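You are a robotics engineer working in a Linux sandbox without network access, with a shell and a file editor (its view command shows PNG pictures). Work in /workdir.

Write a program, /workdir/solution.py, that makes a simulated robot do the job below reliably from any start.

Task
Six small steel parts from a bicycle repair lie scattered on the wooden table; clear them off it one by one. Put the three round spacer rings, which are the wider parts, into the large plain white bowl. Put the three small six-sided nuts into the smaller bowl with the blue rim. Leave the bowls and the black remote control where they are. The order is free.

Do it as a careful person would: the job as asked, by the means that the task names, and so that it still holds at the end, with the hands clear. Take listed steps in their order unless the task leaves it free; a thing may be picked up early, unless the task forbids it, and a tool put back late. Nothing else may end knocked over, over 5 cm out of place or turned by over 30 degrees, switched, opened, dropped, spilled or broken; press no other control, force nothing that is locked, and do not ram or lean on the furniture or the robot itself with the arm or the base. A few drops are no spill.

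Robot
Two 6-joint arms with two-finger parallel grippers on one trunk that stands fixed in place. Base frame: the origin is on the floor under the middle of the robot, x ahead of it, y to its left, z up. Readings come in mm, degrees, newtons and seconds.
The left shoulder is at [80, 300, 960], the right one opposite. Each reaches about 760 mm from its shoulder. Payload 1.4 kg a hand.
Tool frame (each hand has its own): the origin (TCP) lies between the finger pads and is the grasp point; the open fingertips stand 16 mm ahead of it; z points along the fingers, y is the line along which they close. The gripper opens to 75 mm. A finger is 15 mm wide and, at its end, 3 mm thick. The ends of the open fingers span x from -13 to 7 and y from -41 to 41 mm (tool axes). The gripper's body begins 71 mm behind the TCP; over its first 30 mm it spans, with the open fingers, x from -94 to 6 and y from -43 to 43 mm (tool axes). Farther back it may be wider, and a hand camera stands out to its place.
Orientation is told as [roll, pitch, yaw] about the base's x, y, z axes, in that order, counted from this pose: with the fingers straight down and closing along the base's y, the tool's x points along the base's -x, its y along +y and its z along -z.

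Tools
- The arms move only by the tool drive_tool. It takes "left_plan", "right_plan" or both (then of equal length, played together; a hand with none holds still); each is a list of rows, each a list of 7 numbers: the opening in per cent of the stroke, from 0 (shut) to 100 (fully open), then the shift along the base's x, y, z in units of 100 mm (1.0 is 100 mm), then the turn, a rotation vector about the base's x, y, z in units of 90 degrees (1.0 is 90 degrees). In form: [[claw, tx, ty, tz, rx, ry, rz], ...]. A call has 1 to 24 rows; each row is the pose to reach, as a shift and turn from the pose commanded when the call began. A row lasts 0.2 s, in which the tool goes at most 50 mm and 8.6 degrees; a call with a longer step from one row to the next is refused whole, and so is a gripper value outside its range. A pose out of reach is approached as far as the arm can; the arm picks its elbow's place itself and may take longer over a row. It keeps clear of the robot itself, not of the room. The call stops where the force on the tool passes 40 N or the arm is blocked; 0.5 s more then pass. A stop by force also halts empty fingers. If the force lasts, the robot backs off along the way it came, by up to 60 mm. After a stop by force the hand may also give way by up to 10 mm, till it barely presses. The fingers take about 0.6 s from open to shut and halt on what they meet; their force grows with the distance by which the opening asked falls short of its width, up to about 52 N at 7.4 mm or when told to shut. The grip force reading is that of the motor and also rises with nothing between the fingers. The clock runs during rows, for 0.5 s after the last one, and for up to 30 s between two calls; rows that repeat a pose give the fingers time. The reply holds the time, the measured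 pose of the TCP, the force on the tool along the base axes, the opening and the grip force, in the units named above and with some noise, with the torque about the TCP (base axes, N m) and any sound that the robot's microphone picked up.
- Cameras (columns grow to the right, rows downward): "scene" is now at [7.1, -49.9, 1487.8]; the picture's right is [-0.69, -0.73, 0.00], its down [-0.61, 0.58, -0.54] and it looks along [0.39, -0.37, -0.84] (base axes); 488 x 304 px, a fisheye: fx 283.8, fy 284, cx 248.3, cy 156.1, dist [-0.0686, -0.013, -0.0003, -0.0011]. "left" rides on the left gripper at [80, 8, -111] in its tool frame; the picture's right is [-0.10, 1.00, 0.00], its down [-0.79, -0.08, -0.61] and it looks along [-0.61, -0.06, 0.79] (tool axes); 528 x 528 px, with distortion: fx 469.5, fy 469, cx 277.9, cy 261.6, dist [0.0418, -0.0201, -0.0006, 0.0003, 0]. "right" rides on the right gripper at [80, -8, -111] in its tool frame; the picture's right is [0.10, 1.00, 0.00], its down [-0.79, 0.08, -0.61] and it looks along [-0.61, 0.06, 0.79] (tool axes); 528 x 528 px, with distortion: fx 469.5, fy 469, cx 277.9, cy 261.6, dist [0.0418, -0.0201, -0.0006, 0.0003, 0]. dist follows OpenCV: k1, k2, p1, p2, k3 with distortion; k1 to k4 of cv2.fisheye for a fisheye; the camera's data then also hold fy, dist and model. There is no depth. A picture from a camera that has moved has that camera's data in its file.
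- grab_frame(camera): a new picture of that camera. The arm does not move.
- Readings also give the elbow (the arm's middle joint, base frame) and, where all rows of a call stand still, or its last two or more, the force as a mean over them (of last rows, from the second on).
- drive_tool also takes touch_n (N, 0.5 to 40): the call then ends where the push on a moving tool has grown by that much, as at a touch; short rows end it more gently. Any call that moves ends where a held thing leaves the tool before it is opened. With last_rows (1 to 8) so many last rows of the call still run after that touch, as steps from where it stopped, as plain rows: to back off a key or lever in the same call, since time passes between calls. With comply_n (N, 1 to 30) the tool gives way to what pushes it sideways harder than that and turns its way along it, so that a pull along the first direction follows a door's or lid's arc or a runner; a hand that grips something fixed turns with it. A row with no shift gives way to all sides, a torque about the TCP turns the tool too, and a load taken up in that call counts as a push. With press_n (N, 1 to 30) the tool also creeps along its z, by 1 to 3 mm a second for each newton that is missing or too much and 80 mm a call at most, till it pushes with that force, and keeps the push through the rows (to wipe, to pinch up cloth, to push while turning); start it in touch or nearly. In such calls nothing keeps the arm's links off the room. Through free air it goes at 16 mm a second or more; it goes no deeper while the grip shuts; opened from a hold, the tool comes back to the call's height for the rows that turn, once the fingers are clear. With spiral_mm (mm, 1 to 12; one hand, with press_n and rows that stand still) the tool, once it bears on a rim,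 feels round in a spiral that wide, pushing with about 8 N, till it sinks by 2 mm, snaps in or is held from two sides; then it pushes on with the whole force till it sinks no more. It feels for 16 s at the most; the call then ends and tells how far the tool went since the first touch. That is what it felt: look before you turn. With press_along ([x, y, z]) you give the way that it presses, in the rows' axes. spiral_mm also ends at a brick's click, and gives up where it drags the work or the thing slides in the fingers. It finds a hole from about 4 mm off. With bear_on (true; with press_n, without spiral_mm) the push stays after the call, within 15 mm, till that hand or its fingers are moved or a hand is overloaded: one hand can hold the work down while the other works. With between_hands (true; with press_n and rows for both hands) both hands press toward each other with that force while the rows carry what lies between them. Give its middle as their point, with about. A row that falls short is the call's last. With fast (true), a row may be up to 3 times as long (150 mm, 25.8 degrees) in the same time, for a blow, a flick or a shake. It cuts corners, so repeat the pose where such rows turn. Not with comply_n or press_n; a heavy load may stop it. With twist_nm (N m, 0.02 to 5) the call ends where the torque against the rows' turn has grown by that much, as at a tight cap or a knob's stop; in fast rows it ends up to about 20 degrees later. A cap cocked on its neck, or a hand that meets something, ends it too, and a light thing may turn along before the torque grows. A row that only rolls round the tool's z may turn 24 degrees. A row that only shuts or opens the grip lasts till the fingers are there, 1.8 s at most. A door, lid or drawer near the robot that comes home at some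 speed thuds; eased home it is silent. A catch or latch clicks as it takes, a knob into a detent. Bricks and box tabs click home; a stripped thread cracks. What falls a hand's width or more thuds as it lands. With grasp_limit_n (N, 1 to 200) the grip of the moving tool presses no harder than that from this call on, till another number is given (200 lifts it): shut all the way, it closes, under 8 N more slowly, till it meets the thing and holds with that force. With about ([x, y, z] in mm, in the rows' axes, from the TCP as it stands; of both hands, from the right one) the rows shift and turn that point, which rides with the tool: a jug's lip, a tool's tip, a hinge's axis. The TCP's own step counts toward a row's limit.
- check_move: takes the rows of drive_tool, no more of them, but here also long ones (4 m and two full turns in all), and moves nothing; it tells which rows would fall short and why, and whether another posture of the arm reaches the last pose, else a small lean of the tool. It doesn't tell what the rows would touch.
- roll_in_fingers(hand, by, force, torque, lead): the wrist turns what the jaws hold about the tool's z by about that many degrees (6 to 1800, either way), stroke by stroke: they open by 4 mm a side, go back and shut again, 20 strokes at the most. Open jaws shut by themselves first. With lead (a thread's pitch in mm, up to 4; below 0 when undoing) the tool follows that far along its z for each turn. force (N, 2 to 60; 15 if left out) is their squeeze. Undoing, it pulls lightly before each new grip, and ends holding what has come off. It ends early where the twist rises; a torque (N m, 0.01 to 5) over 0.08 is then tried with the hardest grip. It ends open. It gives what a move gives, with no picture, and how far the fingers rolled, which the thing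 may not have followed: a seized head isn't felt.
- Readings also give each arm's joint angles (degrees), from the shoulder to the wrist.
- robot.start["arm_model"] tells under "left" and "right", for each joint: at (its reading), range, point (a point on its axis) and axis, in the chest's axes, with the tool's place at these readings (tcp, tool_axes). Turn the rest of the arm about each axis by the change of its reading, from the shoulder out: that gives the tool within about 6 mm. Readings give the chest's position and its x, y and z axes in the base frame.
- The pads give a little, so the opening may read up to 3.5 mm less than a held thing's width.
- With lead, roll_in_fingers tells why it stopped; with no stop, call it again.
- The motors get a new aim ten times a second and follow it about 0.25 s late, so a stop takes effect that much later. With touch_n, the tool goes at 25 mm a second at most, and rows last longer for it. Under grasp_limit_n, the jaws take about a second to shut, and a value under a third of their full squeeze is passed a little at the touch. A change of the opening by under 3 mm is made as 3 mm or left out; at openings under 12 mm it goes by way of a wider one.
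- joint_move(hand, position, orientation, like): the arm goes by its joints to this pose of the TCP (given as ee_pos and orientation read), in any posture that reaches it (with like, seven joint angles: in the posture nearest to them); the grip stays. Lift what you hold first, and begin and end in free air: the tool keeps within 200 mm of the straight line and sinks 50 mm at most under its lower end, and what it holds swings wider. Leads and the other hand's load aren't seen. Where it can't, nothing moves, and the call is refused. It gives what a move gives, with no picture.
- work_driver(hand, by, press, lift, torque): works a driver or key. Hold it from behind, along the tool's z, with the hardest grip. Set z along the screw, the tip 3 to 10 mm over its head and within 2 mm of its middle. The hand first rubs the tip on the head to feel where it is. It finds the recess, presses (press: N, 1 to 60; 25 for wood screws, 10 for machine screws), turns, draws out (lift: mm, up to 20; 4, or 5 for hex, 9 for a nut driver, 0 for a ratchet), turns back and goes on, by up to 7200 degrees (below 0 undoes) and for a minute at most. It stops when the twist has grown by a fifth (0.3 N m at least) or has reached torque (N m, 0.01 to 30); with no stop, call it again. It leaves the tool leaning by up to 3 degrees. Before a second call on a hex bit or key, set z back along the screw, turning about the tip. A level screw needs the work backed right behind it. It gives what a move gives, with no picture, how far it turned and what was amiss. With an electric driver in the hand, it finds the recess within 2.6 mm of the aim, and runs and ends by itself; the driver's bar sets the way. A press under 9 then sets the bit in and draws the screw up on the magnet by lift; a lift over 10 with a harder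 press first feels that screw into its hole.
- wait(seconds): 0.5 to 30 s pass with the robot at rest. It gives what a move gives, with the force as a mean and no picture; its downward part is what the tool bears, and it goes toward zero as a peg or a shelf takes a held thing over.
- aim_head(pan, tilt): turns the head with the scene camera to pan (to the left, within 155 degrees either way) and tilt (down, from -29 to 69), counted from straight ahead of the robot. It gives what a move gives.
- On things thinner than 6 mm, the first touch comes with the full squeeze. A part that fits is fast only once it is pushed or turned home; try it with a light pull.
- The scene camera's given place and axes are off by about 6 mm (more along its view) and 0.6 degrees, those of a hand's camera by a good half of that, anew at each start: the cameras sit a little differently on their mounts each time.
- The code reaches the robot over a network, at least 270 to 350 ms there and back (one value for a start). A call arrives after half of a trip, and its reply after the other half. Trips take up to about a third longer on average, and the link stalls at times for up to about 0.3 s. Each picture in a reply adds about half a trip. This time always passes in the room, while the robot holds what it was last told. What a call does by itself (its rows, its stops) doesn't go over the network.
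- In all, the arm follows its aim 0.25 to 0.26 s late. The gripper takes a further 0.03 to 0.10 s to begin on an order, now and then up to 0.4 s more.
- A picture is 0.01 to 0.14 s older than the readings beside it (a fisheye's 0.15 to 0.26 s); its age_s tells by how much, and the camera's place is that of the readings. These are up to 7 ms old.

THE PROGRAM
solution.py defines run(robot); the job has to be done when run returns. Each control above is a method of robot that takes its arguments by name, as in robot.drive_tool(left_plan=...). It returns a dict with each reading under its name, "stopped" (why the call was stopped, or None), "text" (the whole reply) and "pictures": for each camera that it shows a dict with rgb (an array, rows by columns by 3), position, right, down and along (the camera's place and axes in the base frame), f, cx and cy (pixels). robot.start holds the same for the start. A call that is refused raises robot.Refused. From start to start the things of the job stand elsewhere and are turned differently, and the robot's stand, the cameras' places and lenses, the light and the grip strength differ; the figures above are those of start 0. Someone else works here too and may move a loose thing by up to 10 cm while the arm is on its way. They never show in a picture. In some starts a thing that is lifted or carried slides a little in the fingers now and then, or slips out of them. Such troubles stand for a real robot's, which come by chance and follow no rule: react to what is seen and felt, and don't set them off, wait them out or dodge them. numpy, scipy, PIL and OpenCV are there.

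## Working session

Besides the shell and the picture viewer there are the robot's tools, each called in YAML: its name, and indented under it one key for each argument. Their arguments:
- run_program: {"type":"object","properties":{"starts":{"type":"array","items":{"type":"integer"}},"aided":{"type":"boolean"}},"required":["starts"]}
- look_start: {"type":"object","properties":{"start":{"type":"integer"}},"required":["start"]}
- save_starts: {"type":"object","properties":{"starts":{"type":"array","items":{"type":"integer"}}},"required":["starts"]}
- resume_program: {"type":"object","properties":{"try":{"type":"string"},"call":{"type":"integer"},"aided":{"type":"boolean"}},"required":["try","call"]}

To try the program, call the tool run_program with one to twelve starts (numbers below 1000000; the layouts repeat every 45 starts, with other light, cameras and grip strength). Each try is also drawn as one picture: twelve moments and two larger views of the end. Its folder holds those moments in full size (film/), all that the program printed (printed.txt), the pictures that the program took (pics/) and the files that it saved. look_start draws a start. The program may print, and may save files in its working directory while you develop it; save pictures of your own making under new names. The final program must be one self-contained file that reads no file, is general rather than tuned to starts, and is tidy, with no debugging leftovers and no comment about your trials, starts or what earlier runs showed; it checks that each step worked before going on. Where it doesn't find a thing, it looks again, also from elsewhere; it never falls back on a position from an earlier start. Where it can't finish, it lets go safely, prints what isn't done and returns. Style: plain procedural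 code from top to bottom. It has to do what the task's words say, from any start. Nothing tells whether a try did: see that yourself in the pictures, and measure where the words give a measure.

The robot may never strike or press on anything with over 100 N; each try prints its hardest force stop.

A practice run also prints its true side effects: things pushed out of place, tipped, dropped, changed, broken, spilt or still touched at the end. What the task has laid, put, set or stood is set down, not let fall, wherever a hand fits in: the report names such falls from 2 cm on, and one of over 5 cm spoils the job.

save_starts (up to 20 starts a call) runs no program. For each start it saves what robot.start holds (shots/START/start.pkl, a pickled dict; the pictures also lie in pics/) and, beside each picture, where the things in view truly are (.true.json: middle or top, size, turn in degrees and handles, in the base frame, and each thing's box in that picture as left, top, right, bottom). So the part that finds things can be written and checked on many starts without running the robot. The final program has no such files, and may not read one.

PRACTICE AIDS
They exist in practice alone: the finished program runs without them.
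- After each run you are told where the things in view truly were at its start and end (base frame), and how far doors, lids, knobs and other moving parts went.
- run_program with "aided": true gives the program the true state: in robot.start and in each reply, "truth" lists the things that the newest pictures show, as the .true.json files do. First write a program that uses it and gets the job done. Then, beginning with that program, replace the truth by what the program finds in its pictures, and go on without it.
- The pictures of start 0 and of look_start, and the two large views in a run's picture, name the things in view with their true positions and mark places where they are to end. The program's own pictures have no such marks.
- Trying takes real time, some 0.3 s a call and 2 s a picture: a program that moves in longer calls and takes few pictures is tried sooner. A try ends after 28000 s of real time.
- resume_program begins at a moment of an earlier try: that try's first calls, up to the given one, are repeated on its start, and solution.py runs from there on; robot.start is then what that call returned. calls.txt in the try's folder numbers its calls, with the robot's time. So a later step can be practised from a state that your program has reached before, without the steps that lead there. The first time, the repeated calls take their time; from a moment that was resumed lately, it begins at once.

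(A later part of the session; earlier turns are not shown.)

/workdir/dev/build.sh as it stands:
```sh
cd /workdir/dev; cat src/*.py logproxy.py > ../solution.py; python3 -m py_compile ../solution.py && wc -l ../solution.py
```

run_program:
  starts: [3019,3016,3012,3013,3017,3021]
  aided: true

```text
start 3019: the program ran to its end; ended at 658 s after 359 calls; force stops 0; side effects: none; picture: runs/038_start3019/film.png
truly, at the start (base frame, mm): stem spacer middle [445.0, 349.0, 765.0], turned 153.0 degrees; cereal bowl middle [601.0, 224.0, 796.0], turned 158.0 degrees; stem spacer middle [441.0, 224.0, 765.0], turned 177.0 degrees; stem spacer middle [450.0, 135.0, 765.0], turned -136.0 degrees; axle nut middle [659.0, -85.0, 764.0], turned -67.0 degrees; prep bowl middle [609.0, 38.0, 786.0], turned -107.0 degrees; axle nut middle [473.0, -38.0, 764.0], turned 66.0 degrees; axle nut middle [608.0, -103.0, 764.0], turned 101.0 degrees
truly, at the end (base frame, mm): cereal bowl middle [650.0, 228.0, 796.0], turned 158.0 degrees; stem spacer middle [648.0, 214.0, 782.0], turned 145.0 degrees; axle nut middle [601.0, 38.0, 779.0], turned -47.0 degrees; prep bowl middle [608.0, 36.0, 786.0], turned -107.0 degrees; axle nut middle [596.0, 34.0, 771.0], turned 61.0 degrees; axle nut middle [617.0, 45.0, 771.0], turned 125.0 degrees
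truly, parts that move: remote power button slides from 0 (shut) to 4 (open) mm: -0 at the start, -0 to -0 on the way, -0 at the end; remote channel button slides from 0 (shut) to 4 (open) mm: -0 at the start, -0 to -0 on the way, -0 at the end
The rings are in the white bowl.
The nuts are in the blue bowl.

start 3016: the program ran to its end; ended at 532 s after 281 calls; force stops 0; side effects: none; picture: runs/038_start3016/film.png
truly, at the start (base frame, mm): stem spacer middle [498.0, 211.0, 765.0], turned -26.0 degrees; cereal bowl middle [673.0, 3.0, 796.0], turned -74.0 degrees; stem spacer middle [510.0, -80.0, 765.0], turned 74.0 degrees; stem spacer middle [429.0, -181.0, 765.0], turned -81.0 degrees; prep bowl middle [570.0, -233.0, 786.0], turned 0.0 degrees; axle nut middle [485.0, -142.0, 764.0], turned -7.0 degrees
truly, at the end (base frame, mm): stem spacer middle [704.0, -10.0, 777.0], turned -64.0 degrees; cereal bowl middle [679.0, 7.0, 796.0], turned -71.0 degrees; stem spacer middle [673.0, 4.0, 779.0], turned -85.0 degrees; axle nut middle [572.0, -243.0, 775.0], turned -163.0 degrees; prep bowl middle [576.0, -229.0, 786.0], turned 6.0 degrees; axle nut middle [568.0, -220.0, 771.0], turned -2.0 degrees; axle nut middle [585.0, -229.0, 771.0], turned -66.0 degrees
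truly, parts that move: remote channel button slides from 0 (shut) to 4 (open) mm: -0 at the start, -0 to -0 on the way, -0 at the end; remote power button slides from 0 (shut) to 4 (open) mm: -0 at the start, -0 to -0 on the way, -0 at the end
The rings are in the white bowl.
The nuts are in the blue bowl.

start 3012: the program ran to its end; ended at 638 s after 342 calls; force stops 0; side effects: none; picture: runs/038_start3012/film.png
truly, at the start (base frame, mm): stem spacer middle [457.0, 347.0, 765.0], turned 149.0 degrees; cereal bowl middle [545.0, 116.0, 796.0], turned -88.0 degrees; stem spacer middle [393.0, 177.0, 765.0], turned 152.0 degrees; stem spacer middle [428.0, 91.0, 765.0], turned 152.0 degrees; axle nut middle [448.0, -78.0, 764.0], turned -88.0 degrees; prep bowl middle [585.0, -54.0, 786.0], turned 178.0 degrees; axle nut middle [384.0, -100.0, 764.0], turned -78.0 degrees; axle nut middle [471.0, 0.0, 764.0], turned 146.0 degrees
truly, at the end (base frame, mm): stem spacer middle [544.0, 128.0, 772.0], turned 116.0 degrees; cereal bowl middle [557.0, 116.0, 796.0], turned -89.0 degrees; stem spacer middle [555.0, 96.0, 779.0], turned 159.0 degrees; axle nut middle [600.0, -55.0, 771.0], turned -105.0 degrees; prep bowl middle [588.0, -52.0, 786.0], turned 176.0 degrees; axle nut middle [580.0, -59.0, 775.0], turned -79.0 degrees; axle nut middle [584.0, -38.0, 771.0], turned 105.0 degrees
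truly, parts that move: remote channel button slides from 0 (shut) to 4 (open) mm: -0 at the start, -0 to -0 on the way, -0 at the end; remote power button slides from 0 (shut) to 4 (open) mm: -0 at the start, -0 to -0 on the way, -0 at the end
The rings are in the white bowl.
The nuts are in the blue bowl.

start 3013: the program ran to its end; ended at 706 s after 381 calls; force stops 0; side effects: none; picture: runs/038_start3013/film.png
truly, at the start (base frame, mm): stem spacer middle [471.0, 242.0, 765.0], turned 101.0 degrees; cereal bowl middle [619.0, 36.0, 796.0], turned -172.0 degrees; stem spacer middle [328.0, -11.0, 765.0], turned 141.0 degrees; stem spacer middle [403.0, -83.0, 765.0], turned 154.0 degrees; axle nut middle [439.0, -248.0, 764.0], turned 5.0 degrees; prep bowl middle [525.0, -175.0, 786.0], turned 91.0 degrees; axle nut middle [308.0, -143.0, 764.0], turned 74.0 degrees; axle nut middle [337.0, -265.0, 764.0], turned 92.0 degrees
truly, at the end (base frame, mm): stem spacer middle [617.0, 29.0, 772.0], turned 103.0 degrees; cereal bowl middle [631.0, 30.0, 796.0], turned -173.0 degrees; stem spacer middle [630.0, 6.0, 779.0], turned 142.0 degrees; stem spacer middle [652.0, 26.0, 772.0], turned 172.0 degrees; prep bowl middle [530.0, -171.0, 786.0], turned 87.0 degrees; axle nut middle [517.0, -185.0, 777.0], turned 99.0 degrees; axle nut middle [536.0, -175.0, 771.0], turned 103.0 degrees
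truly, parts that move: remote channel button slides from 0 (shut) to 4 (open) mm: -0 at the start, -0 to -0 on the way, -0 at the end; remote power button slides from 0 (shut) to 4 (open) mm: -0 at the start, -0 to -0 on the way, -0 at the end
The rings are in the white bowl.
The nuts are in the blue bowl.

start 3017: the program ran to its end; ended at 776 s after 420 calls; force stops 0; side effects: none; picture: runs/038_start3017/film.png
truly, at the start (base frame, mm): stem spacer middle [470.0, 382.0, 765.0], turned -123.0 degrees; cereal bowl middle [582.0, 203.0, 796.0], turned -58.0 degrees; stem spacer middle [365.0, 322.0, 765.0], turned -137.0 degrees; stem spacer middle [388.0, 139.0, 765.0], turned 120.0 degrees; axle nut middle [553.0, -78.0, 764.0], turned -99.0 degrees; prep bowl middle [583.0, 19.0, 786.0], turned -93.0 degrees; axle nut middle [445.0, -1.0, 764.0], turned -155.0 degrees; axle nut middle [541.0, -187.0, 764.0], turned 65.0 degrees
truly, at the end (base frame, mm): stem spacer middle [574.0, 215.0, 772.0], turned -125.0 degrees; cereal bowl middle [588.0, 201.0, 796.0], turned -58.0 degrees; stem spacer middle [580.0, 184.0, 778.0], turned -158.0 degrees; axle nut middle [623.0, 2.0, 779.0], turned -114.0 degrees; prep bowl middle [619.0, -1.0, 786.0], turned -104.0 degrees; axle nut middle [627.0, 1.0, 771.0], turned -134.0 degrees; axle nut middle [603.0, 0.0, 771.0], turned -9.0 degrees
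truly, parts that move: remote power button slides from 0 (shut) to 4 (open) mm: -0 at the start, -0 to -0 on the way, -0 at the end; remote channel button slides from 0 (shut) to 4 (open) mm: -0 at the start, -0 to -0 on the way, -0 at the end
The rings are in the white bowl.
The nuts are in the blue bowl.

start 3021: the program ran to its end; ended at 590 s after 304 calls; force stops 0; side effects: none; picture: runs/038_start3021/film.png
truly, at the start (base frame, mm): stem spacer middle [558.0, 172.0, 765.0], turned -71.0 degrees; cereal bowl middle [498.0, -36.0, 796.0], turned -77.0 degrees; stem spacer middle [343.0, 77.0, 765.0], turned 8.0 degrees; stem spacer middle [308.0, -76.0, 765.0], turned 9.0 degrees; axle nut middle [321.0, -155.0, 764.0], turned 120.0 degrees; prep bowl middle [515.0, -201.0, 786.0], turned 2.0 degrees; axle nut middle [370.0, -158.0, 764.0], turned 139.0 degrees; axle nut middle [429.0, -302.0, 764.0], turned -30.0 degrees
truly, at the end (base frame, mm): stem spacer middle [482.0, -20.0, 777.0], turned -96.0 degrees; cereal bowl middle [498.0, -36.0, 796.0], turned -77.0 degrees; stem spacer middle [513.0, -34.0, 772.0], turned -19.0 degrees; stem spacer middle [486.0, -51.0, 772.0], turned 5.0 degrees; axle nut middle [522.0, -215.0, 775.0], turned 102.0 degrees; prep bowl middle [521.0, -203.0, 786.0], turned 3.0 degrees
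truly, parts that move: remote power button slides from 0 (shut) to 4 (open) mm: -0 at the start, -0 to -0 on the way, -0 at the end; remote channel button slides from 0 (shut) to 4 (open) mm: -0 at the start, -0 to -0 on the way, -0 at the end
The rings are in the white bowl.
The nuts are in the blue bowl.
```

```bash
cd /workdir; sh dev/build.sh; cd runs; for d in 038_*; do echo "== $d"; grep -E "FALSE|TUCKED|SURVEY|NO ARM|SWEEP|STOPPED|pick.*FAILED|cost ([6-9][0-9]|[12][0-9][0-9])\.|NEW [wb].*GONE" $d/notes.txt | cut -c1-125 | head -16; done
```

```text
1245 ../solution.py
== 038_start3012
   6 SURVEY
  31 look left seen ['n7', 'n8', 'w10'] NEW w10 [527.7 108.6] GONE n1 GONE n3
  35 FALSE LINK
  35 SWEEP
  60 TUCKED nut 59.6 [525.8 -58.8]
 156 pick right nut 13 [531.2 -53.1] OK present True width 20.9 elbow 89.2 cost 137.7 open 32.0 head 3 tilt 40
 176 pick left ring 5 [389.1 179.5] FAILED present False width 57.0 elbow 109.7
 214 TUCKED ring 75.0 [475.5 150.9]
 308 pick left ring 15 [476.5 151.5] OK present True width 28.8 elbow 125.1 cost 194.0 open 44.0 head -20 tilt 40
 315 look left seen ['b11', 'w16'] NEW w16 [554.8 116.9] GONE w10
== 038_start3013
   5 SURVEY
  39 FALSE LINK
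  42 look left seen ['n8', 'b12'] NEW b12 [ 503.6 -193.3] GONE b10
  56 look right seen ['w11', 'r13', 'b15'] NEW b15 [ 536.4 -168.5] GONE b12
  60 look left seen ['b16'] NEW b16 [ 502.9 -190.9] GONE b15
  60 SURVEY
  92 look right seen ['n1', 'b9'] NEW b9 [ 533.5 -171.8] GONE n7
 130 TUCKED nut 51.0 [ 481.1 -193.7]
 207 pick right nut 11 [ 483.1 -198.4] OK present True width 21.1 elbow 122.5 cost 136.7 open 32.0 head 34 tilt 40
 239 TUCKED ring 76.6 [564.3  87.1]
 345 pick left ring 12 [566.7  86.2] OK present True width 28.5 elbow 89.1 cost 195.9 open 44.0 head -38 tilt 40
 352 look left seen ['w13'] NEW w13 [631.7  29.4] GONE w10
== 038_start3016
   5 SURVEY
  57 TUCKED nut 58.0 [ 513.2 -262.1]
 106 pick right nut 8 [ 519.1 -262.9] OK present True width 20.9 elbow 115.1 cost 137.7 open 32.0 head 30 tilt 40
 135 look right seen ['b9'] NEW b9 [ 570.2 -232. ] GONE b5
 162 TUCKED ring 74.3 [631.6 -64.9]
 250 pick right ring 10 [641.7 -67.1] OK present True width 28.6 elbow 43.2 cost 207.1 open 44.0 head 62 tilt 44
== 038_start3017
   5 SURVEY
  41 look left seen ['b8', 'n9', 'n10'] NEW b8 [576.8  14.2] NEW n9 [549.6 -88.5] NEW n10 [ 540.3 -204.6] GONE n0 GONE n1
  45 FALSE LINK
  48 look right seen ['w11'] NEW w11 [574.  203.2] GONE w7
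  52 look left seen ['b8', 'w12'] NEW w12 [588.1 229. ] GONE w11
  52 SURVEY
  81 look left seen ['b5', 'n6', 'n7', 'n8'] NEW b5 [571.4  21.2] NEW n6 [541.4 -76.8] NEW n7 [432.9   2.4] NEW n8 [ 528.5 -1
 109 TUCKED nut 49.1 [537.8  50.7]
 134 look right seen ['w9', 'b10', 'n11'] NEW b10 [588.6  20.8] NEW n11 [536.4  47.8] GONE b5
 160 pick left nut 11 [535.4  49.2] OK present True width 20.7 elbow 95.1 cost 76.1 open 30.0 head -28 tilt 40
 164 look left seen ['n6', 'b12'] NEW b12 [619.    5.7] GONE b10
 225 TUCKED ring 83.4 [489.7 221.5]
 244 SURVEY
 389 pick left ring 0 [500.8 214.9] OK present True width 28.5 elbow 126.5 cost 136.6 open 44.0 head -6 tilt 44
== 038_start3019
   5 SURVEY
  30 look left seen ['n7', 'b8', 'n9'] NEW b8 [623.7  43.9] NEW n9 [ 631.1 -100.9] GONE n0
  34 FALSE LINK
  37 look right seen ['w10'] NEW w10 [600.9 220.1] GONE w6
  41 look left seen ['b8', 'w11'] NEW w11 [611.1 244.6] GONE w10
  41 SURVEY
  67 look left seen ['b7', 'n8', 'n9'] NEW b7 [619.3  46.8] NEW n8 [621.4 -95.7] NEW n9 [671.4 -76. ] GONE n0 GONE n1
  91 TUCKED nut 57.2 [564.3  68.2]
 145 pick left nut 10 [560.2  65.5] OK present True width 20.4 elbow 77.5 cost 134.9 open 32.0 head -30 tilt 35
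 210 TUCKED ring 81.9 [523.6 197. ]
 328 pick left ring 11 [526.3 196. ] OK present True width 28.9 elbow 106.9 cost 80.4 open 42.0 head 22 tilt 44
 332 look left seen ['b7', 'w12'] NEW w12 [653.2 228.6] GONE w6
== 038_start3021
   5 SURVEY
  63 TUCKED nut 56.9 [ 468.7 -176.5]
 137 pick right nut 13 [ 469.8 -178.4] OK present True width 20.9 elbow 114.4 cost 136.7 open 32.0 head -24 tilt 35
 141 look right seen ['b14'] NEW b14 [ 529.1 -202.4] GONE b11
 169 TUCKED ring 78.4 [448.7 -87.5]
 274 pick right ring 15 [451.4 -93.3] OK present True width 32.4 elbow 127.1 cost 137.9 open 44.0 head 43 tilt 44
```

```bash
cd /workdir; ls; ls runs | tail -30; wc -l dev/src/*.py
```

```text
__pycache__
dev
pics
runs
shots
solution.py
start0
view
033_start3004
033_start3005
033_start3006
033_start3007
033_start3008
033_start3009
033_start3010
033_start3011
034_start3012
034_start3013
034_start3014
034_start3015
034_start3016
034_start3017
034_start3018
034_start3019
034_start3020
034_start3021
034_start3022
034_start3023
035_start3016
035_start3019
036_start3016
037_start3016
038_start3012
038_start3013
038_start3016
038_start3017
038_start3019
038_start3021
   31 dev/src/10_head.py
   38 dev/src/20_geom.py
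  115 dev/src/25_arm.py
   50 dev/src/30_cam.py
  151 dev/src/40_find.py
   57 dev/src/42_head.py
  159 dev/src/45_calib.py
  105 dev/src/50_move.py
  175 dev/src/60_plan.py
  285 dev/src/70_job.py
 1166 total
```

```bash
cd /workdir/dev; cat src/10_head.py src/20_geom.py src/25_arm.py src/30_cam.py
```

```text
"""Clears three spacer rings and three nuts off a table, each kind into its bowl.

The head camera finds the things roughly. The hand cameras find them exactly, and their
pictures also calibrate the arms, whose readings are some millimetres and degrees off.
Lengths are in mm and angles in degrees; places are in the base frame.
"""
from types import SimpleNamespace as Record

import cv2
import numpy as np
from scipy import ndimage
from scipy.optimize import minimize
from scipy.spatial.transform import Rotation

# ---------------------------------------------------------------- the things of the job

PARTS = ("ring", "nut")
BOWLS = ("blue bowl", "white bowl")
BOWL_FOR = {"ring": "white bowl", "nut": "blue bowl"}
PARTS_OF_A_KIND = 3

TABLE = 760.0  # height of the table top
HEIGHT = {"ring": 10.0, "nut": 8.0, "white bowl": 71.0, "blue bowl": 51.0}
RADIUS = {"ring": 17.0, "nut": 10.2, "white bowl": 75.0, "blue bowl": 52.0}
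WIDTH = {"ring": 34.0, "nut": 22.0}  # at the widest
REMOTE_HEIGHT = 28.0

# Distances from a thing's middle, and its height over the table at each, as seen from above.
PROFILE = {"ring": ([0, 17.5], [10, 10]), "nut": ([0, 11.5], [8, 8]),
           "white bowl": ([33, 50, 61, 68, 71, 76], [8, 16, 30, 48, 71, 71]),
           "blue bowl": ([23, 36, 43, 47, 48, 53], [7, 13, 23, 36, 51, 51])}


# ---------------------------------------------------------------- geometry

def turn(vector):
    """Rotation matrices from rotation vectors."""
    vector = np.asarray(vector, float)
    flat = Rotation.from_rotvec(vector.reshape(-1, 3), degrees=True).as_matrix()
    return flat.reshape(vector.shape[:-1] + (3, 3))


def turn_vector(matrix):
    return Rotation.from_matrix(matrix).as_rotvec(degrees=True)


def apply(matrix, vector):
    return np.einsum("...ij,...j->...i", matrix, vector)


def length(vector):
    return np.linalg.norm(vector, axis=-1)


def bearing(vector):
    return np.degrees(np.arctan2(vector[..., 1], vector[..., 0]))


def direction(angle):
    return np.stack([np.cos(np.radians(angle)), np.sin(np.radians(angle))], -1)


def at_height(xy, z):
    xy = np.asarray(xy, float)
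    return np.concatenate([xy, np.broadcast_to(z, xy.shape[:-1])[..., None]], -1)


def combinations(*choices):
    return [grid.ravel().astype(float) for grid in np.meshgrid(*choices, indexing="ij")]


# ---------------------------------------------------------------- the model of an arm

JOINTS = [0, 1, 3, 4, 5, 6]  # the third of the seven listed joints does not move
FINGERS_DOWN = np.diag([-1.0, 1.0, -1.0])
PARKED = np.array([-28.0, -10.0, 104.0, 86.0, 90.0, 0.0])  # folded beside the trunk
READY = np.array([0.0, 35.0, 85.0, 45.0, 90.0, 0.0])
STROKE = 75.0
PAD = np.array([-1.5, 0.0, 9.0])  # where the fingers meet a part, in the tool's axes
TIP = np.array([6.6, 0.0, 16.0])  # the fingertips' lowest edge

# With its elbow nearly straight an arm moves sloppily and reads its friction as a large force.
ELBOW = 2
BENT, STRETCHED = 40.0, 26.0  # the least elbow angle: as a rule, and where reach demands it

# How far an arm's readings may be off: the zeros of six joints, the sag of three,
# the camera's shift and turn on its mount, and the whole arm's shift and lean against the table.
ERROR_SIZES = np.array([0.7, 1, 1, 2, 2, 2] + [0.6] * 3 + [3.5] * 3 + [0.4] * 3 + [6, 6, 2] + [0.7] * 2)
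LEAN_ABOUT = np.array([500.0, 0.0, TABLE])
NO_ERRORS = np.zeros(len(ERROR_SIZES))


def tool_axes(heading, tilt):
    """The tool with level fingertips that lean forward by tilt, towards heading."""
    return turn(np.multiply.outer(heading, [0, 0, 1])) @ turn(np.multiply.outer(tilt, [0, -1, 0])) @ FINGERS_DOWN


def read_pose(reply, side):
    axes = Rotation.from_euler("xyz", reply[side + "_orientation"], degrees=True).as_matrix() @ FINGERS_DOWN
    return np.array(reply[side + "_ee_pos"], float), axes


def make_arm(start, index, side):
    model = {key: np.array(value, float) for key, value in start["arm_model"][side].items()}
    chest, axis = np.array(start["chest position"]), model["axis"][JOINTS]
    limits = model["range"][JOINTS] + [2, -2]
    place, axes = read_pose(start, side)
    camera = make_view(start["pictures"][side])
    return Record(
        index=index, side=side, zero=model["at"][JOINTS], axis=axis / length(axis)[:, None], limits=limits,
        point=model["point"][JOINTS] + chest, tcp=model["tcp"] + chest,
        axes=Rotation.from_matrix(model["tool_axes"].T).as_matrix(),
        camera_place=(camera.place - place) @ axes, camera_axes=axes.T @ camera.axes,
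        joints=model["at"][JOINTS], command=model["at"][JOINTS], width=start[side + "_width"],
        opening=STROKE, errors=NO_ERRORS, views=0, linked=False)


def reach_to(arm, spots):
    """How far spots of the table lie from an arm's shoulder, seen from above."""
    return length(spots - arm.point[0, :2])


def heading_to(arm, spot):
    return bearing(spot - arm.point[0, :2])


def chain(arm, joints):
    """The tool's place and axes, then each joint's axis and a point on it."""
    rotation = np.broadcast_to(np.eye(3), joints.shape[:-1] + (3, 3))
    shift, axes, points = 0.0, [], []
    for index, (axis, point) in enumerate(zip(arm.axis, arm.point)):
        axes.append(rotation @ axis)
        points.append(rotation @ point + shift)
        rotation = rotation @ turn(np.multiply.outer(joints[..., index] - arm.zero[index], axis))
        shift = points[-1] - rotation @ point
    return rotation @ arm.tcp + shift, rotation @ arm.axes, np.stack(axes, -2), np.stack(points, -2)


def true_chain(arm, joints, errors):
    """The same for an arm whose readings are off by these errors."""
    points = chain(arm, joints)[3]
    bent = joints + errors[..., :6]
    bent[..., 1:4] += errors[..., 6:9] * length((points[..., 5:, :] - points[..., 1:4, :])[..., :2]) / 500
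    place, axes, *rest = chain(arm, bent)
    lean = turn(at_height(errors[..., 18:], 0.0))
    return apply(lean, place - LEAN_ABOUT) + LEAN_ABOUT + errors[..., 15:18], lean @ axes, *rest


def true_pose(arm, joints):
    return true_chain(arm, joints, arm.errors)[:2]


def camera_pose(arm, place, axes, errors):
    return (place + apply(axes, arm.camera_place + errors[..., 9:12]),
            axes @ turn(errors[..., 12:15]) @ arm.camera_axes)


def solve_joints(arm, place, axes, seed, errors, limits):
    """Joint angles that bring the tool as near as it gets to poses, and by how much it misses."""
    joints = np.broadcast_to(seed, place.shape[:-1] + (6,))
    for _ in range(20):
        at, at_axes, axis, point = true_chain(arm, joints, errors)
        miss = np.concatenate([place - at, 3 * turn_vector(axes @ at_axes.swapaxes(-1, -2))], -1)
        slopes = np.concatenate([np.radians(np.cross(axis, at[..., None, :] - point)), 3 * axis], -1)
        pull = apply(slopes, miss)
        slopes[((joints <= limits[:, 0]) & (pull < 0)) | ((joints >= limits[:, 1]) & (pull > 0))] = 0
        normal = slopes @ slopes.swapaxes(-1, -2) + np.multiply.outer(0.005 + 0.04 * length(miss), np.eye(6))
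        step = np.linalg.solve(normal, apply(slopes, miss)[..., None])[..., 0]
        joints = np.clip(joints + step / np.maximum(np.abs(step).max(-1, keepdims=True) / 25, 1), *limits.T)
    return joints, length(miss)


def joints_for(arm, place, axes, seed=None, elbow=BENT):
    """What the joints have to read for the tool to be truly at these poses, and the miss."""
    if seed is None:
        seed = READY + np.multiply.outer(heading_to(arm, place[..., :2]) * arm.axis[0, 2], np.eye(6)[0])
    limits = arm.limits.copy()
    limits[ELBOW, 0] = elbow
    return solve_joints(arm, place, axes, seed, arm.errors, limits)


def joints_read(arm, place, axes, seed):
    """The joint angles behind a pose that the robot has read; poses come with finer digits."""
    return solve_joints(arm, place, axes, seed, NO_ERRORS, arm.limits + [-2, 2])[0]


# ---------------------------------------------------------------- cameras

def make_view(picture):
    """A picture and its camera. Wood has warmth; steel and china have next to none."""
    rgb = cv2.GaussianBlur(np.asarray(picture["rgb"], np.float32), (0, 0), 0.6)
    value = rgb.max(2)
    warmth = np.log((0.6 * rgb[..., 0] + 0.4 * rgb[..., 1] + 12) / (rgb[..., 2] + 12))
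    brightness = np.percentile(value, 90)
    patches = ndimage.label(value < 0.42 * brightness)[0]
    gripper = np.isin(patches, patches[-1]) & (patches > 0)
    return Record(
        value=value, whiteness=rgb.min(2), free=~ndimage.binary_dilation(gripper, iterations=4),
        warmth=warmth, light=np.log(rgb.mean(2) + 25), brightness=brightness,
        wood_warmth=np.percentile(warmth[value > 0.5 * brightness], 80),
        place=np.array(picture["position"], float),
        axes=Rotation.from_matrix(np.array([picture["right"], picture["down"], picture["along"]]).T).as_matrix(),
        focal=np.array([picture["f"], picture.get("fy", picture["f"])], float),
        centre=np.array([picture["cx"], picture["cy"]], float),
        dist=np.array(picture.get("dist", [0.0] * 5), float), fisheye=picture.get("model") == "fisheye")


def project(view, points):
    """Pixels at which points appear."""
    seen = (np.asarray(points, float) - view.place) @ view.axes
    flat = seen[..., :2] / np.maximum(seen[..., 2:], 1.0)
    square = flat[..., :1] ** 2 + flat[..., 1:] ** 2 + 1e-12
    if view.fisheye:
        angle = np.arctan(np.sqrt(square))
        stretch = angle * np.polyval([*view.dist[3::-1], 1], angle ** 2) / np.sqrt(square)
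    else:
        stretch = np.polyval([view.dist[1], view.dist[0], 1], np.minimum(square, 1.2))
    return view.centre + view.focal * flat * stretch


def sample(image, pixels):
    """An image's values at rows and columns of pixels; NaN outside the picture."""
    pixels = np.clip(pixels, -50, 5000).astype(np.float32)
    return cv2.remap(np.asarray(image, np.float32), pixels, None, cv2.INTER_LINEAR,
                     borderMode=cv2.BORDER_CONSTANT, borderValue=(np.nan,) * 4)


def sight_lines(view, pixels):
    """Lines of sight through pixels, in the camera's axes."""
    flat = (np.asarray(pixels, float) - view.centre) / view.focal
    for _ in range(8):
        flat = flat + (pixels - project(view, view.place + at_height(flat, 1.0) @ view.axes.T * 100)) / view.focal
    lines = at_height(flat, 1.0)
    return lines / length(lines)[..., None]
```

```bash
cd /workdir/dev; cat src/50_move.py src/60_plan.py
```

```text
# ---------------------------------------------------------------- moving

TRAVEL_HEIGHT = TABLE + 150  # a move by the joints may sink 50 mm and still clears the bowls
GRIP_FORCE = 20.0  # ample for these light parts, which a harder grip can squeeze out


def move(world, arm, goal, control, **arguments):
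    """Calls a control that takes an arm to these joint angles. False if it is refused or stopped."""
    try:
        reply = control(**arguments)
    except world.robot.Refused:
        return False
    arm.joints = joints_read(arm, *read_pose(reply, arm.side), np.array(reply[arm.side + "_joint angles"])[JOINTS])
    arm.width = reply[arm.side + "_width"]
    arm.command = arm.joints if reply["stopped"] else goal
    return not reply["stopped"]


def rest(world, arm):
    """Waits for the hand, which swings for a moment after a move."""
    move(world, arm, arm.command, world.robot.wait, seconds=0.8)


def drive_rows(world, arm, joints):
    """Commands postures, one a row, with the arm's present opening."""
    start, start_axes = chain(arm, arm.command)[:2]
    places, axes = chain(arm, joints)[:2]
    rows = np.column_stack([np.full(len(joints), 100 * arm.opening / STROKE),
                            (places - start) / 100, turn_vector(axes @ start_axes.T) / 90])
    return move(world, arm, joints[-1], world.robot.drive_tool, grasp_limit_n=GRIP_FORCE,
                **{arm.side + "_plan": rows.tolist()})


def drive(world, arm, path):
    """Follows a path of postures, starting and ending gently. False if the robot stopped it."""
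    false_alarms = 0
    while len(path):
        path = np.vstack([arm.command, path])
        marks = np.r_[0, np.cumsum(np.maximum(np.abs(np.diff(path, axis=0)).max(1) / 6, 1))]
        span = marks[-1] / np.ceil(marks[-1] / 16)
        time = np.linspace(0, 1, max(int(np.ceil(1.5 * span)), 4) + 1)[1:]
        steps = span * time ** 2 * (3 - 2 * time)
        if drive_rows(world, arm, np.column_stack([np.interp(steps, marks, angles) for angles in path.T])):
            path = path[marks > span + 1e-6]
        elif false_alarms < 3 and arm.joints[ELBOW] < BENT - 5 and arm.width > 10:
            false_alarms += 1
            path = path[min(length(chain(arm, path)[0] - chain(arm, arm.joints)[0]).argmin() + 1, len(path) - 1):]
        else:
            return False
    return True


def set_opening(world, arm, opening):
    arm.opening = opening
    return drive_rows(world, arm, arm.command[None])


def glide(world, arm, poses, step=30.0, elbow=BENT):
    """Takes the tool along straight lines through true poses, or as near them as it gets."""
    start, start_axes = true_pose(arm, arm.command)
    path = [arm.command]
    for place, axes in poses:
        swing = turn_vector(axes @ start_axes.T)
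        count = int(max(length(place - start) / step, length(swing) / 6)) + 1
        share = np.arange(1, count + 1)[:, None] / count
        line = start + share * (place - start), turn(share * swing) @ start_axes
        path.extend(joints_for(arm, *line, path[-1], elbow)[0])
        start, start_axes = place, axes
    return drive(world, arm, path[1:])


def settle(world, arm, place, axes):
    """Takes up the joints' friction, which leaves each short of its aim."""
    goal = joints_for(arm, place, axes, arm.joints, STRETCHED)[0]
    for _ in range(3):
        if length(place - true_pose(arm, arm.joints)[0]) < 1.8:
            break
        missing, lag = goal - arm.joints, arm.command - arm.joints
        lead = np.where(lag * missing > 0, np.minimum(np.abs(lag), 1.6), np.minimum(np.abs(lag) / 2, 0.4))
        if not drive(world, arm, [np.where(np.abs(missing) > 0.05, goal + np.sign(missing) * lead, arm.command)]):
            break


def rise(world, arm, height):
    place, axes = true_pose(arm, arm.command)
    if place[2] < height - 5 or arm.width < arm.opening - 5:
        glide(world, arm, [(at_height(place[:2], max(height, place[2])), axes)])


def swing_to(world, arm, joints):
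    """Goes up, then by the joints to a posture high over the table."""
    for other in world.arms:
        if other is not arm and not np.array_equal(joints, PARKED):
            park(world, other)
    rise(world, arm, TRAVEL_HEIGHT)
    place, axes = chain(arm, joints)[:2]
    orientation = Rotation.from_matrix(axes @ FINGERS_DOWN).as_euler("xyz", degrees=True)
    return move(world, arm, joints, world.robot.joint_move, hand=arm.side, position=place.tolist(),
                orientation=orientation.tolist(), like=np.insert(joints, 2, 0).tolist())


def park(world, arm):
    return np.array_equal(arm.command, PARKED) or swing_to(world, arm, PARKED)


# ---------------------------------------------------------------- planning

LET_GO = 8.0  # how much wider than a part the fingers open to release it
SHELF = 162.0  # how far ahead the shelf that carries the arms reaches, at the height of a low hand's camera
HIGHEST_RELEASE = 60.0  # of a part's middle over the table; from there it falls just under 50 mm into a bowl

# Ever tighter ways to a part: the margin from its neighbours, how much wider than it the fingers open,
# how far short of it they come down to slide in under a bowl's rim, and the cost of doing so.
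GRASP_ROOM = ((10, 24, 0, 0), (6, 18, 0, 12), (4, 12, 0, 30), (2, 8, 0, 60), (4, 10, 9, 120), (4, 10, 18, 180))


def hand_points(arm, opening):
    """Points on the underside of fingers, gripper body, camera and wrist, in the tool's axes."""
    points = []
    for back in range(0, 70, 4):
        web = np.interp(back, [0, 16, 26, 36, 46, 54], [-4, -16, -27, -42, -64, -92])
        outer = opening / 2 + 3 + 0.3 * back
        points += [(x, side * outer, TIP[2] - back)
                   for x in np.linspace(web, TIP[0], 3 + int(-web / 8)) for side in (-1, 1)]
    across = np.linspace(-1, 1, 11) * max(43, opening / 2 + 26)
    points += [(x, y, -54) for x in np.linspace(-94, 6, 11) for y in across]
    points += [(6, y, z) for z in (-64, -74, -84) for y in across]
    points += [(x, arm.camera_place[1] + y, z) for z, farthest in ((-104, 88), (-146, 111))
               for x in np.linspace(6, farthest, 11) for y in (-15, 0, 15)]
    points += [(0, y, z) for y in (-35, 0, 35) for z in range(-140, -220, -12)]
    return np.array(points)


def part_points(kind, grasp_axes):
    """Points on a held part, in the tool's axes, with its middle first."""
    edge = RADIUS[kind] * direction(np.arange(0, 360, 30))
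    level = np.vstack([[0, 0, HEIGHT[kind] / 2], at_height(edge, 0.0), at_height(edge, HEIGHT[kind])])
    return (level - grip_place(np.zeros(2), grasp_axes) + [0, 0, TABLE]) @ grasp_axes


def grip_place(spot, axes):
    """The tool's place with the pads at a spot and the fingertips on the table."""
    return at_height(spot - (axes @ PAD)[..., :2], TABLE - (axes @ TIP)[..., 2])


def relief(world, without=None):
    """Height of the things over the table, for each cell of the map."""
    heights = np.where(world.remote, REMOTE_HEIGHT, 0.0)
    for thing in known_bowls(world) + on_table(world, *PARTS):
        radii, tops = PROFILE[thing.kind]
        filling = max([HEIGHT[kind] for kind in world.delivered if BOWL_FOR[kind] == thing.kind], default=0)
        if thing is not without:
            tops = np.maximum(tops, tops[0] + filling)
            heights = np.maximum(heights, np.interp(length(CELLS - thing.place), radii, tops, right=0))
    return heights.astype(np.float32)


def lowest_height(heights, margin, xy, axes, points):
    """How low the tool may come straight down, keeping a margin from the things."""
    widened = cv2.dilate(heights, disc(margin))
    widened += 0.5 * margin * (widened > 0)
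    turned = points @ axes.swapaxes(-1, -2)
    return TABLE + (map_value(widened, turned[..., :2] + xy[..., None, :]) - turned[..., 2]).max(-1)


def posture_cost(joints):
    """The arms avoid a stretched elbow, and swinging out into the unknown room beside the table."""
    return np.maximum(BENT + 8 - joints[:, ELBOW], 0) + np.maximum(PARKED[0] - joints[:, 0], 0)


def shelf_cost(arm, place, axes):
    """A low hand keeps its camera in front of the robot's shelf, which would block it and its view."""
    return 2 * np.maximum(SHELF + 45 - (place + axes @ arm.camera_place)[:, 0], 0)


def plan_view(arm, spot, height=0.0, aside=0.0, lean=0.0, distance=300.0):
    """A posture from which the hand camera sees a spot, in the part of the picture that the fingers leave free."""
    swing, tilt, farther = combinations(range(-45, 46, 15), range(-10, 51, 5), (0, 40, 80, 130))
    axes = tool_axes(heading_to(arm, spot) + swing, tilt)
    line = axes @ arm.camera_axes @ [0, -0.31, 0.95]
    place = at_height(spot, TABLE + height) - (distance + farther)[:, None] * line - axes @ arm.camera_place
    joints, miss = joints_for(arm, place, axes)
    cost = np.abs(tilt - lean) + np.abs(swing - aside) / 2 + farther / 5 + posture_cost(joints)
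    cost[(miss > 1) | (place[:, 2] < TRAVEL_HEIGHT) | (reach_to(arm, place[:, :2]) < 170)] = np.inf
    best = cost.argmin()
    return Record(cost=cost[best], arm=arm, joints=joints[best], place=place[best], axes=axes[best])


def plan_grasp(world, arm, part):
    """The best way to take a part: within reach, clear of its neighbours, a nut by its flats, not as tried before."""
    swing, tilt = combinations(range(-90, 91, 5), [*range(0, 45, 5), *range(44, 55, 2)])
    heading = heading_to(arm, part.place) + swing
    axes = tool_axes(heading, tilt)
    place = grip_place(part.place, axes)
    joints, miss = joints_for(arm, place, axes, elbow=STRETCHED)
    cost = np.abs(tilt - 12) / 2 + np.abs(swing) / 8 + posture_cost(joints) + shelf_cost(arm, place, axes)
    cost += np.where(miss > 3, np.inf, 20 * miss)
    for tried in world.tried:
        if length(tried.spot - part.place) < 15:
            cost += np.maximum(25 - length(turn_vector(axes @ tried.axes.T)), 0)
    if part.kind == "nut":
        cost += np.abs((heading - part.yaw) % 60 - 30) / 4
    heights, best = relief(world, without=part), Record(cost=np.inf)
    for margin, spare, short, penalty in GRASP_ROOM:
        opening, landing = WIDTH[part.kind] + spare, place[:, :2] - short * direction(heading)
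        free = lowest_height(heights, margin, landing, axes, hand_points(arm, opening)) < place[:, 2] + 0.5
        total = np.where(free, cost + penalty, np.inf)
        if total.min() < best.cost:
            index = total.argmin()
            best = Record(cost=total[index], spot=part.place, axes=axes[index], ahead=direction(heading[index]),
                          opening=opening, short=short)
    return best


def plan_release(world, arm, kind, grasp_axes, middle, spread, wish=0.0):
    """The pose within reach that brings a held part lowest, within some spread around a place."""
    held = part_points(kind, grasp_axes)
    points = np.vstack([held, hand_points(arm, WIDTH[kind] + LET_GO)])
    best = Record(cost=np.inf, over_table=np.inf)
    wide = 5, range(-45, 46, 15), [*range(0, 48, 4), *range(48, 72, 2)], np.linspace(-spread, spread, 7)
    fine = 2, (-15, 0, 15), range(56, 71), np.linspace(-spread, spread, 13)  # close over a far bowl's rim
    for margin, swings, tilts, ticks in (wide, fine):
        swing, tilt, *shift = combinations(swings, tilts, ticks, ticks)
        shift = np.stack(shift, -1)
        swing, tilt, shift = (values[length(shift) < 1.06 * spread] for values in (swing, tilt, shift))
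        axes = tool_axes(heading_to(arm, middle) + swing, tilt)
        xy = middle + shift - (axes @ held[0])[:, :2]
        place = at_height(xy, lowest_height(relief(world), margin, xy, axes, points))
        over_table = place[:, 2] + (axes @ held[0])[:, 2] - TABLE
        joints, miss = joints_for(arm, place, axes, elbow=STRETCHED)
        cost = over_table + np.abs(tilt - 12) / 20 + np.abs(swing) / 30 + length(shift - wish) / 4
        cost += posture_cost(joints) / 3 + shelf_cost(arm, place, axes) + 2 * np.maximum(over_table - 42, 0)
        cost[(miss > 0.3) | (over_table > HIGHEST_RELEASE - 3)] = np.inf
        if cost.min() < best.cost:
            index = cost.argmin()
            best = Record(cost=cost[index], place=place[index], axes=axes[index], tilt=tilt[index],
                          over_table=over_table[index])
        if best.over_table < HIGHEST_RELEASE - 12:
            break
    return best


def plan_drop_off(world, arm, kind, grasp_axes):
    """The release of a part in its bowl; each part of a kind gets its own third of the floor."""
    bowl = bowl_for(world, kind)
    beside = RADIUS[kind] * direction(120.0 * world.delivered.count(kind))
    return plan_release(world, arm, kind, grasp_axes, bowl.place, RADIUS[bowl.kind] - RADIUS[kind] - 14, beside)


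def meeting_spot(world):
    """A free piece of table that both arms reach."""
    free = cv2.erode((world.table & (relief(world) == 0)).astype(np.uint8), disc(70), borderValue=0) > 0
    farther = np.maximum(*(reach_to(arm, CELLS) for arm in world.arms))
    return CELLS.reshape(-1, 2)[np.where(free, farther, np.inf).argmin()]


def plan_route(world, arm, kind, start, end):
    """Corners of a way between two places that does not lead over the wrong bowl."""
    way = end - start
    aside = direction(bearing(way) + 90)
    for bowl in known_bowls(world):
        share = (bowl.place - start) @ way / (way @ way + 1e-9)
        berth = RADIUS[bowl.kind] + 50
        if bowl.kind != BOWL_FOR[kind] and 0 < share < 1 and abs((bowl.place - start) @ aside) < berth - 10:
            corners = [bowl.place + berth * aside, bowl.place - berth * aside]
            corners = [corner for corner in corners if reach_to(arm, corner) < reach_to(arm, end) + 30]
            corners.sort(key=lambda corner: length(corner - start) + length(end - corner))
            return [start, *corners[:1], end]
    return [start, end]


def bowl_for(world, kind):
    """The bowl for a kind of part, where it was last seen."""
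    return next((thing for thing in world.things[::-1] if thing.kind == BOWL_FOR[kind]), None)


def known_bowls(world):
    return [bowl for bowl in (bowl_for(world, kind) for kind in PARTS) if bowl is not None]
```

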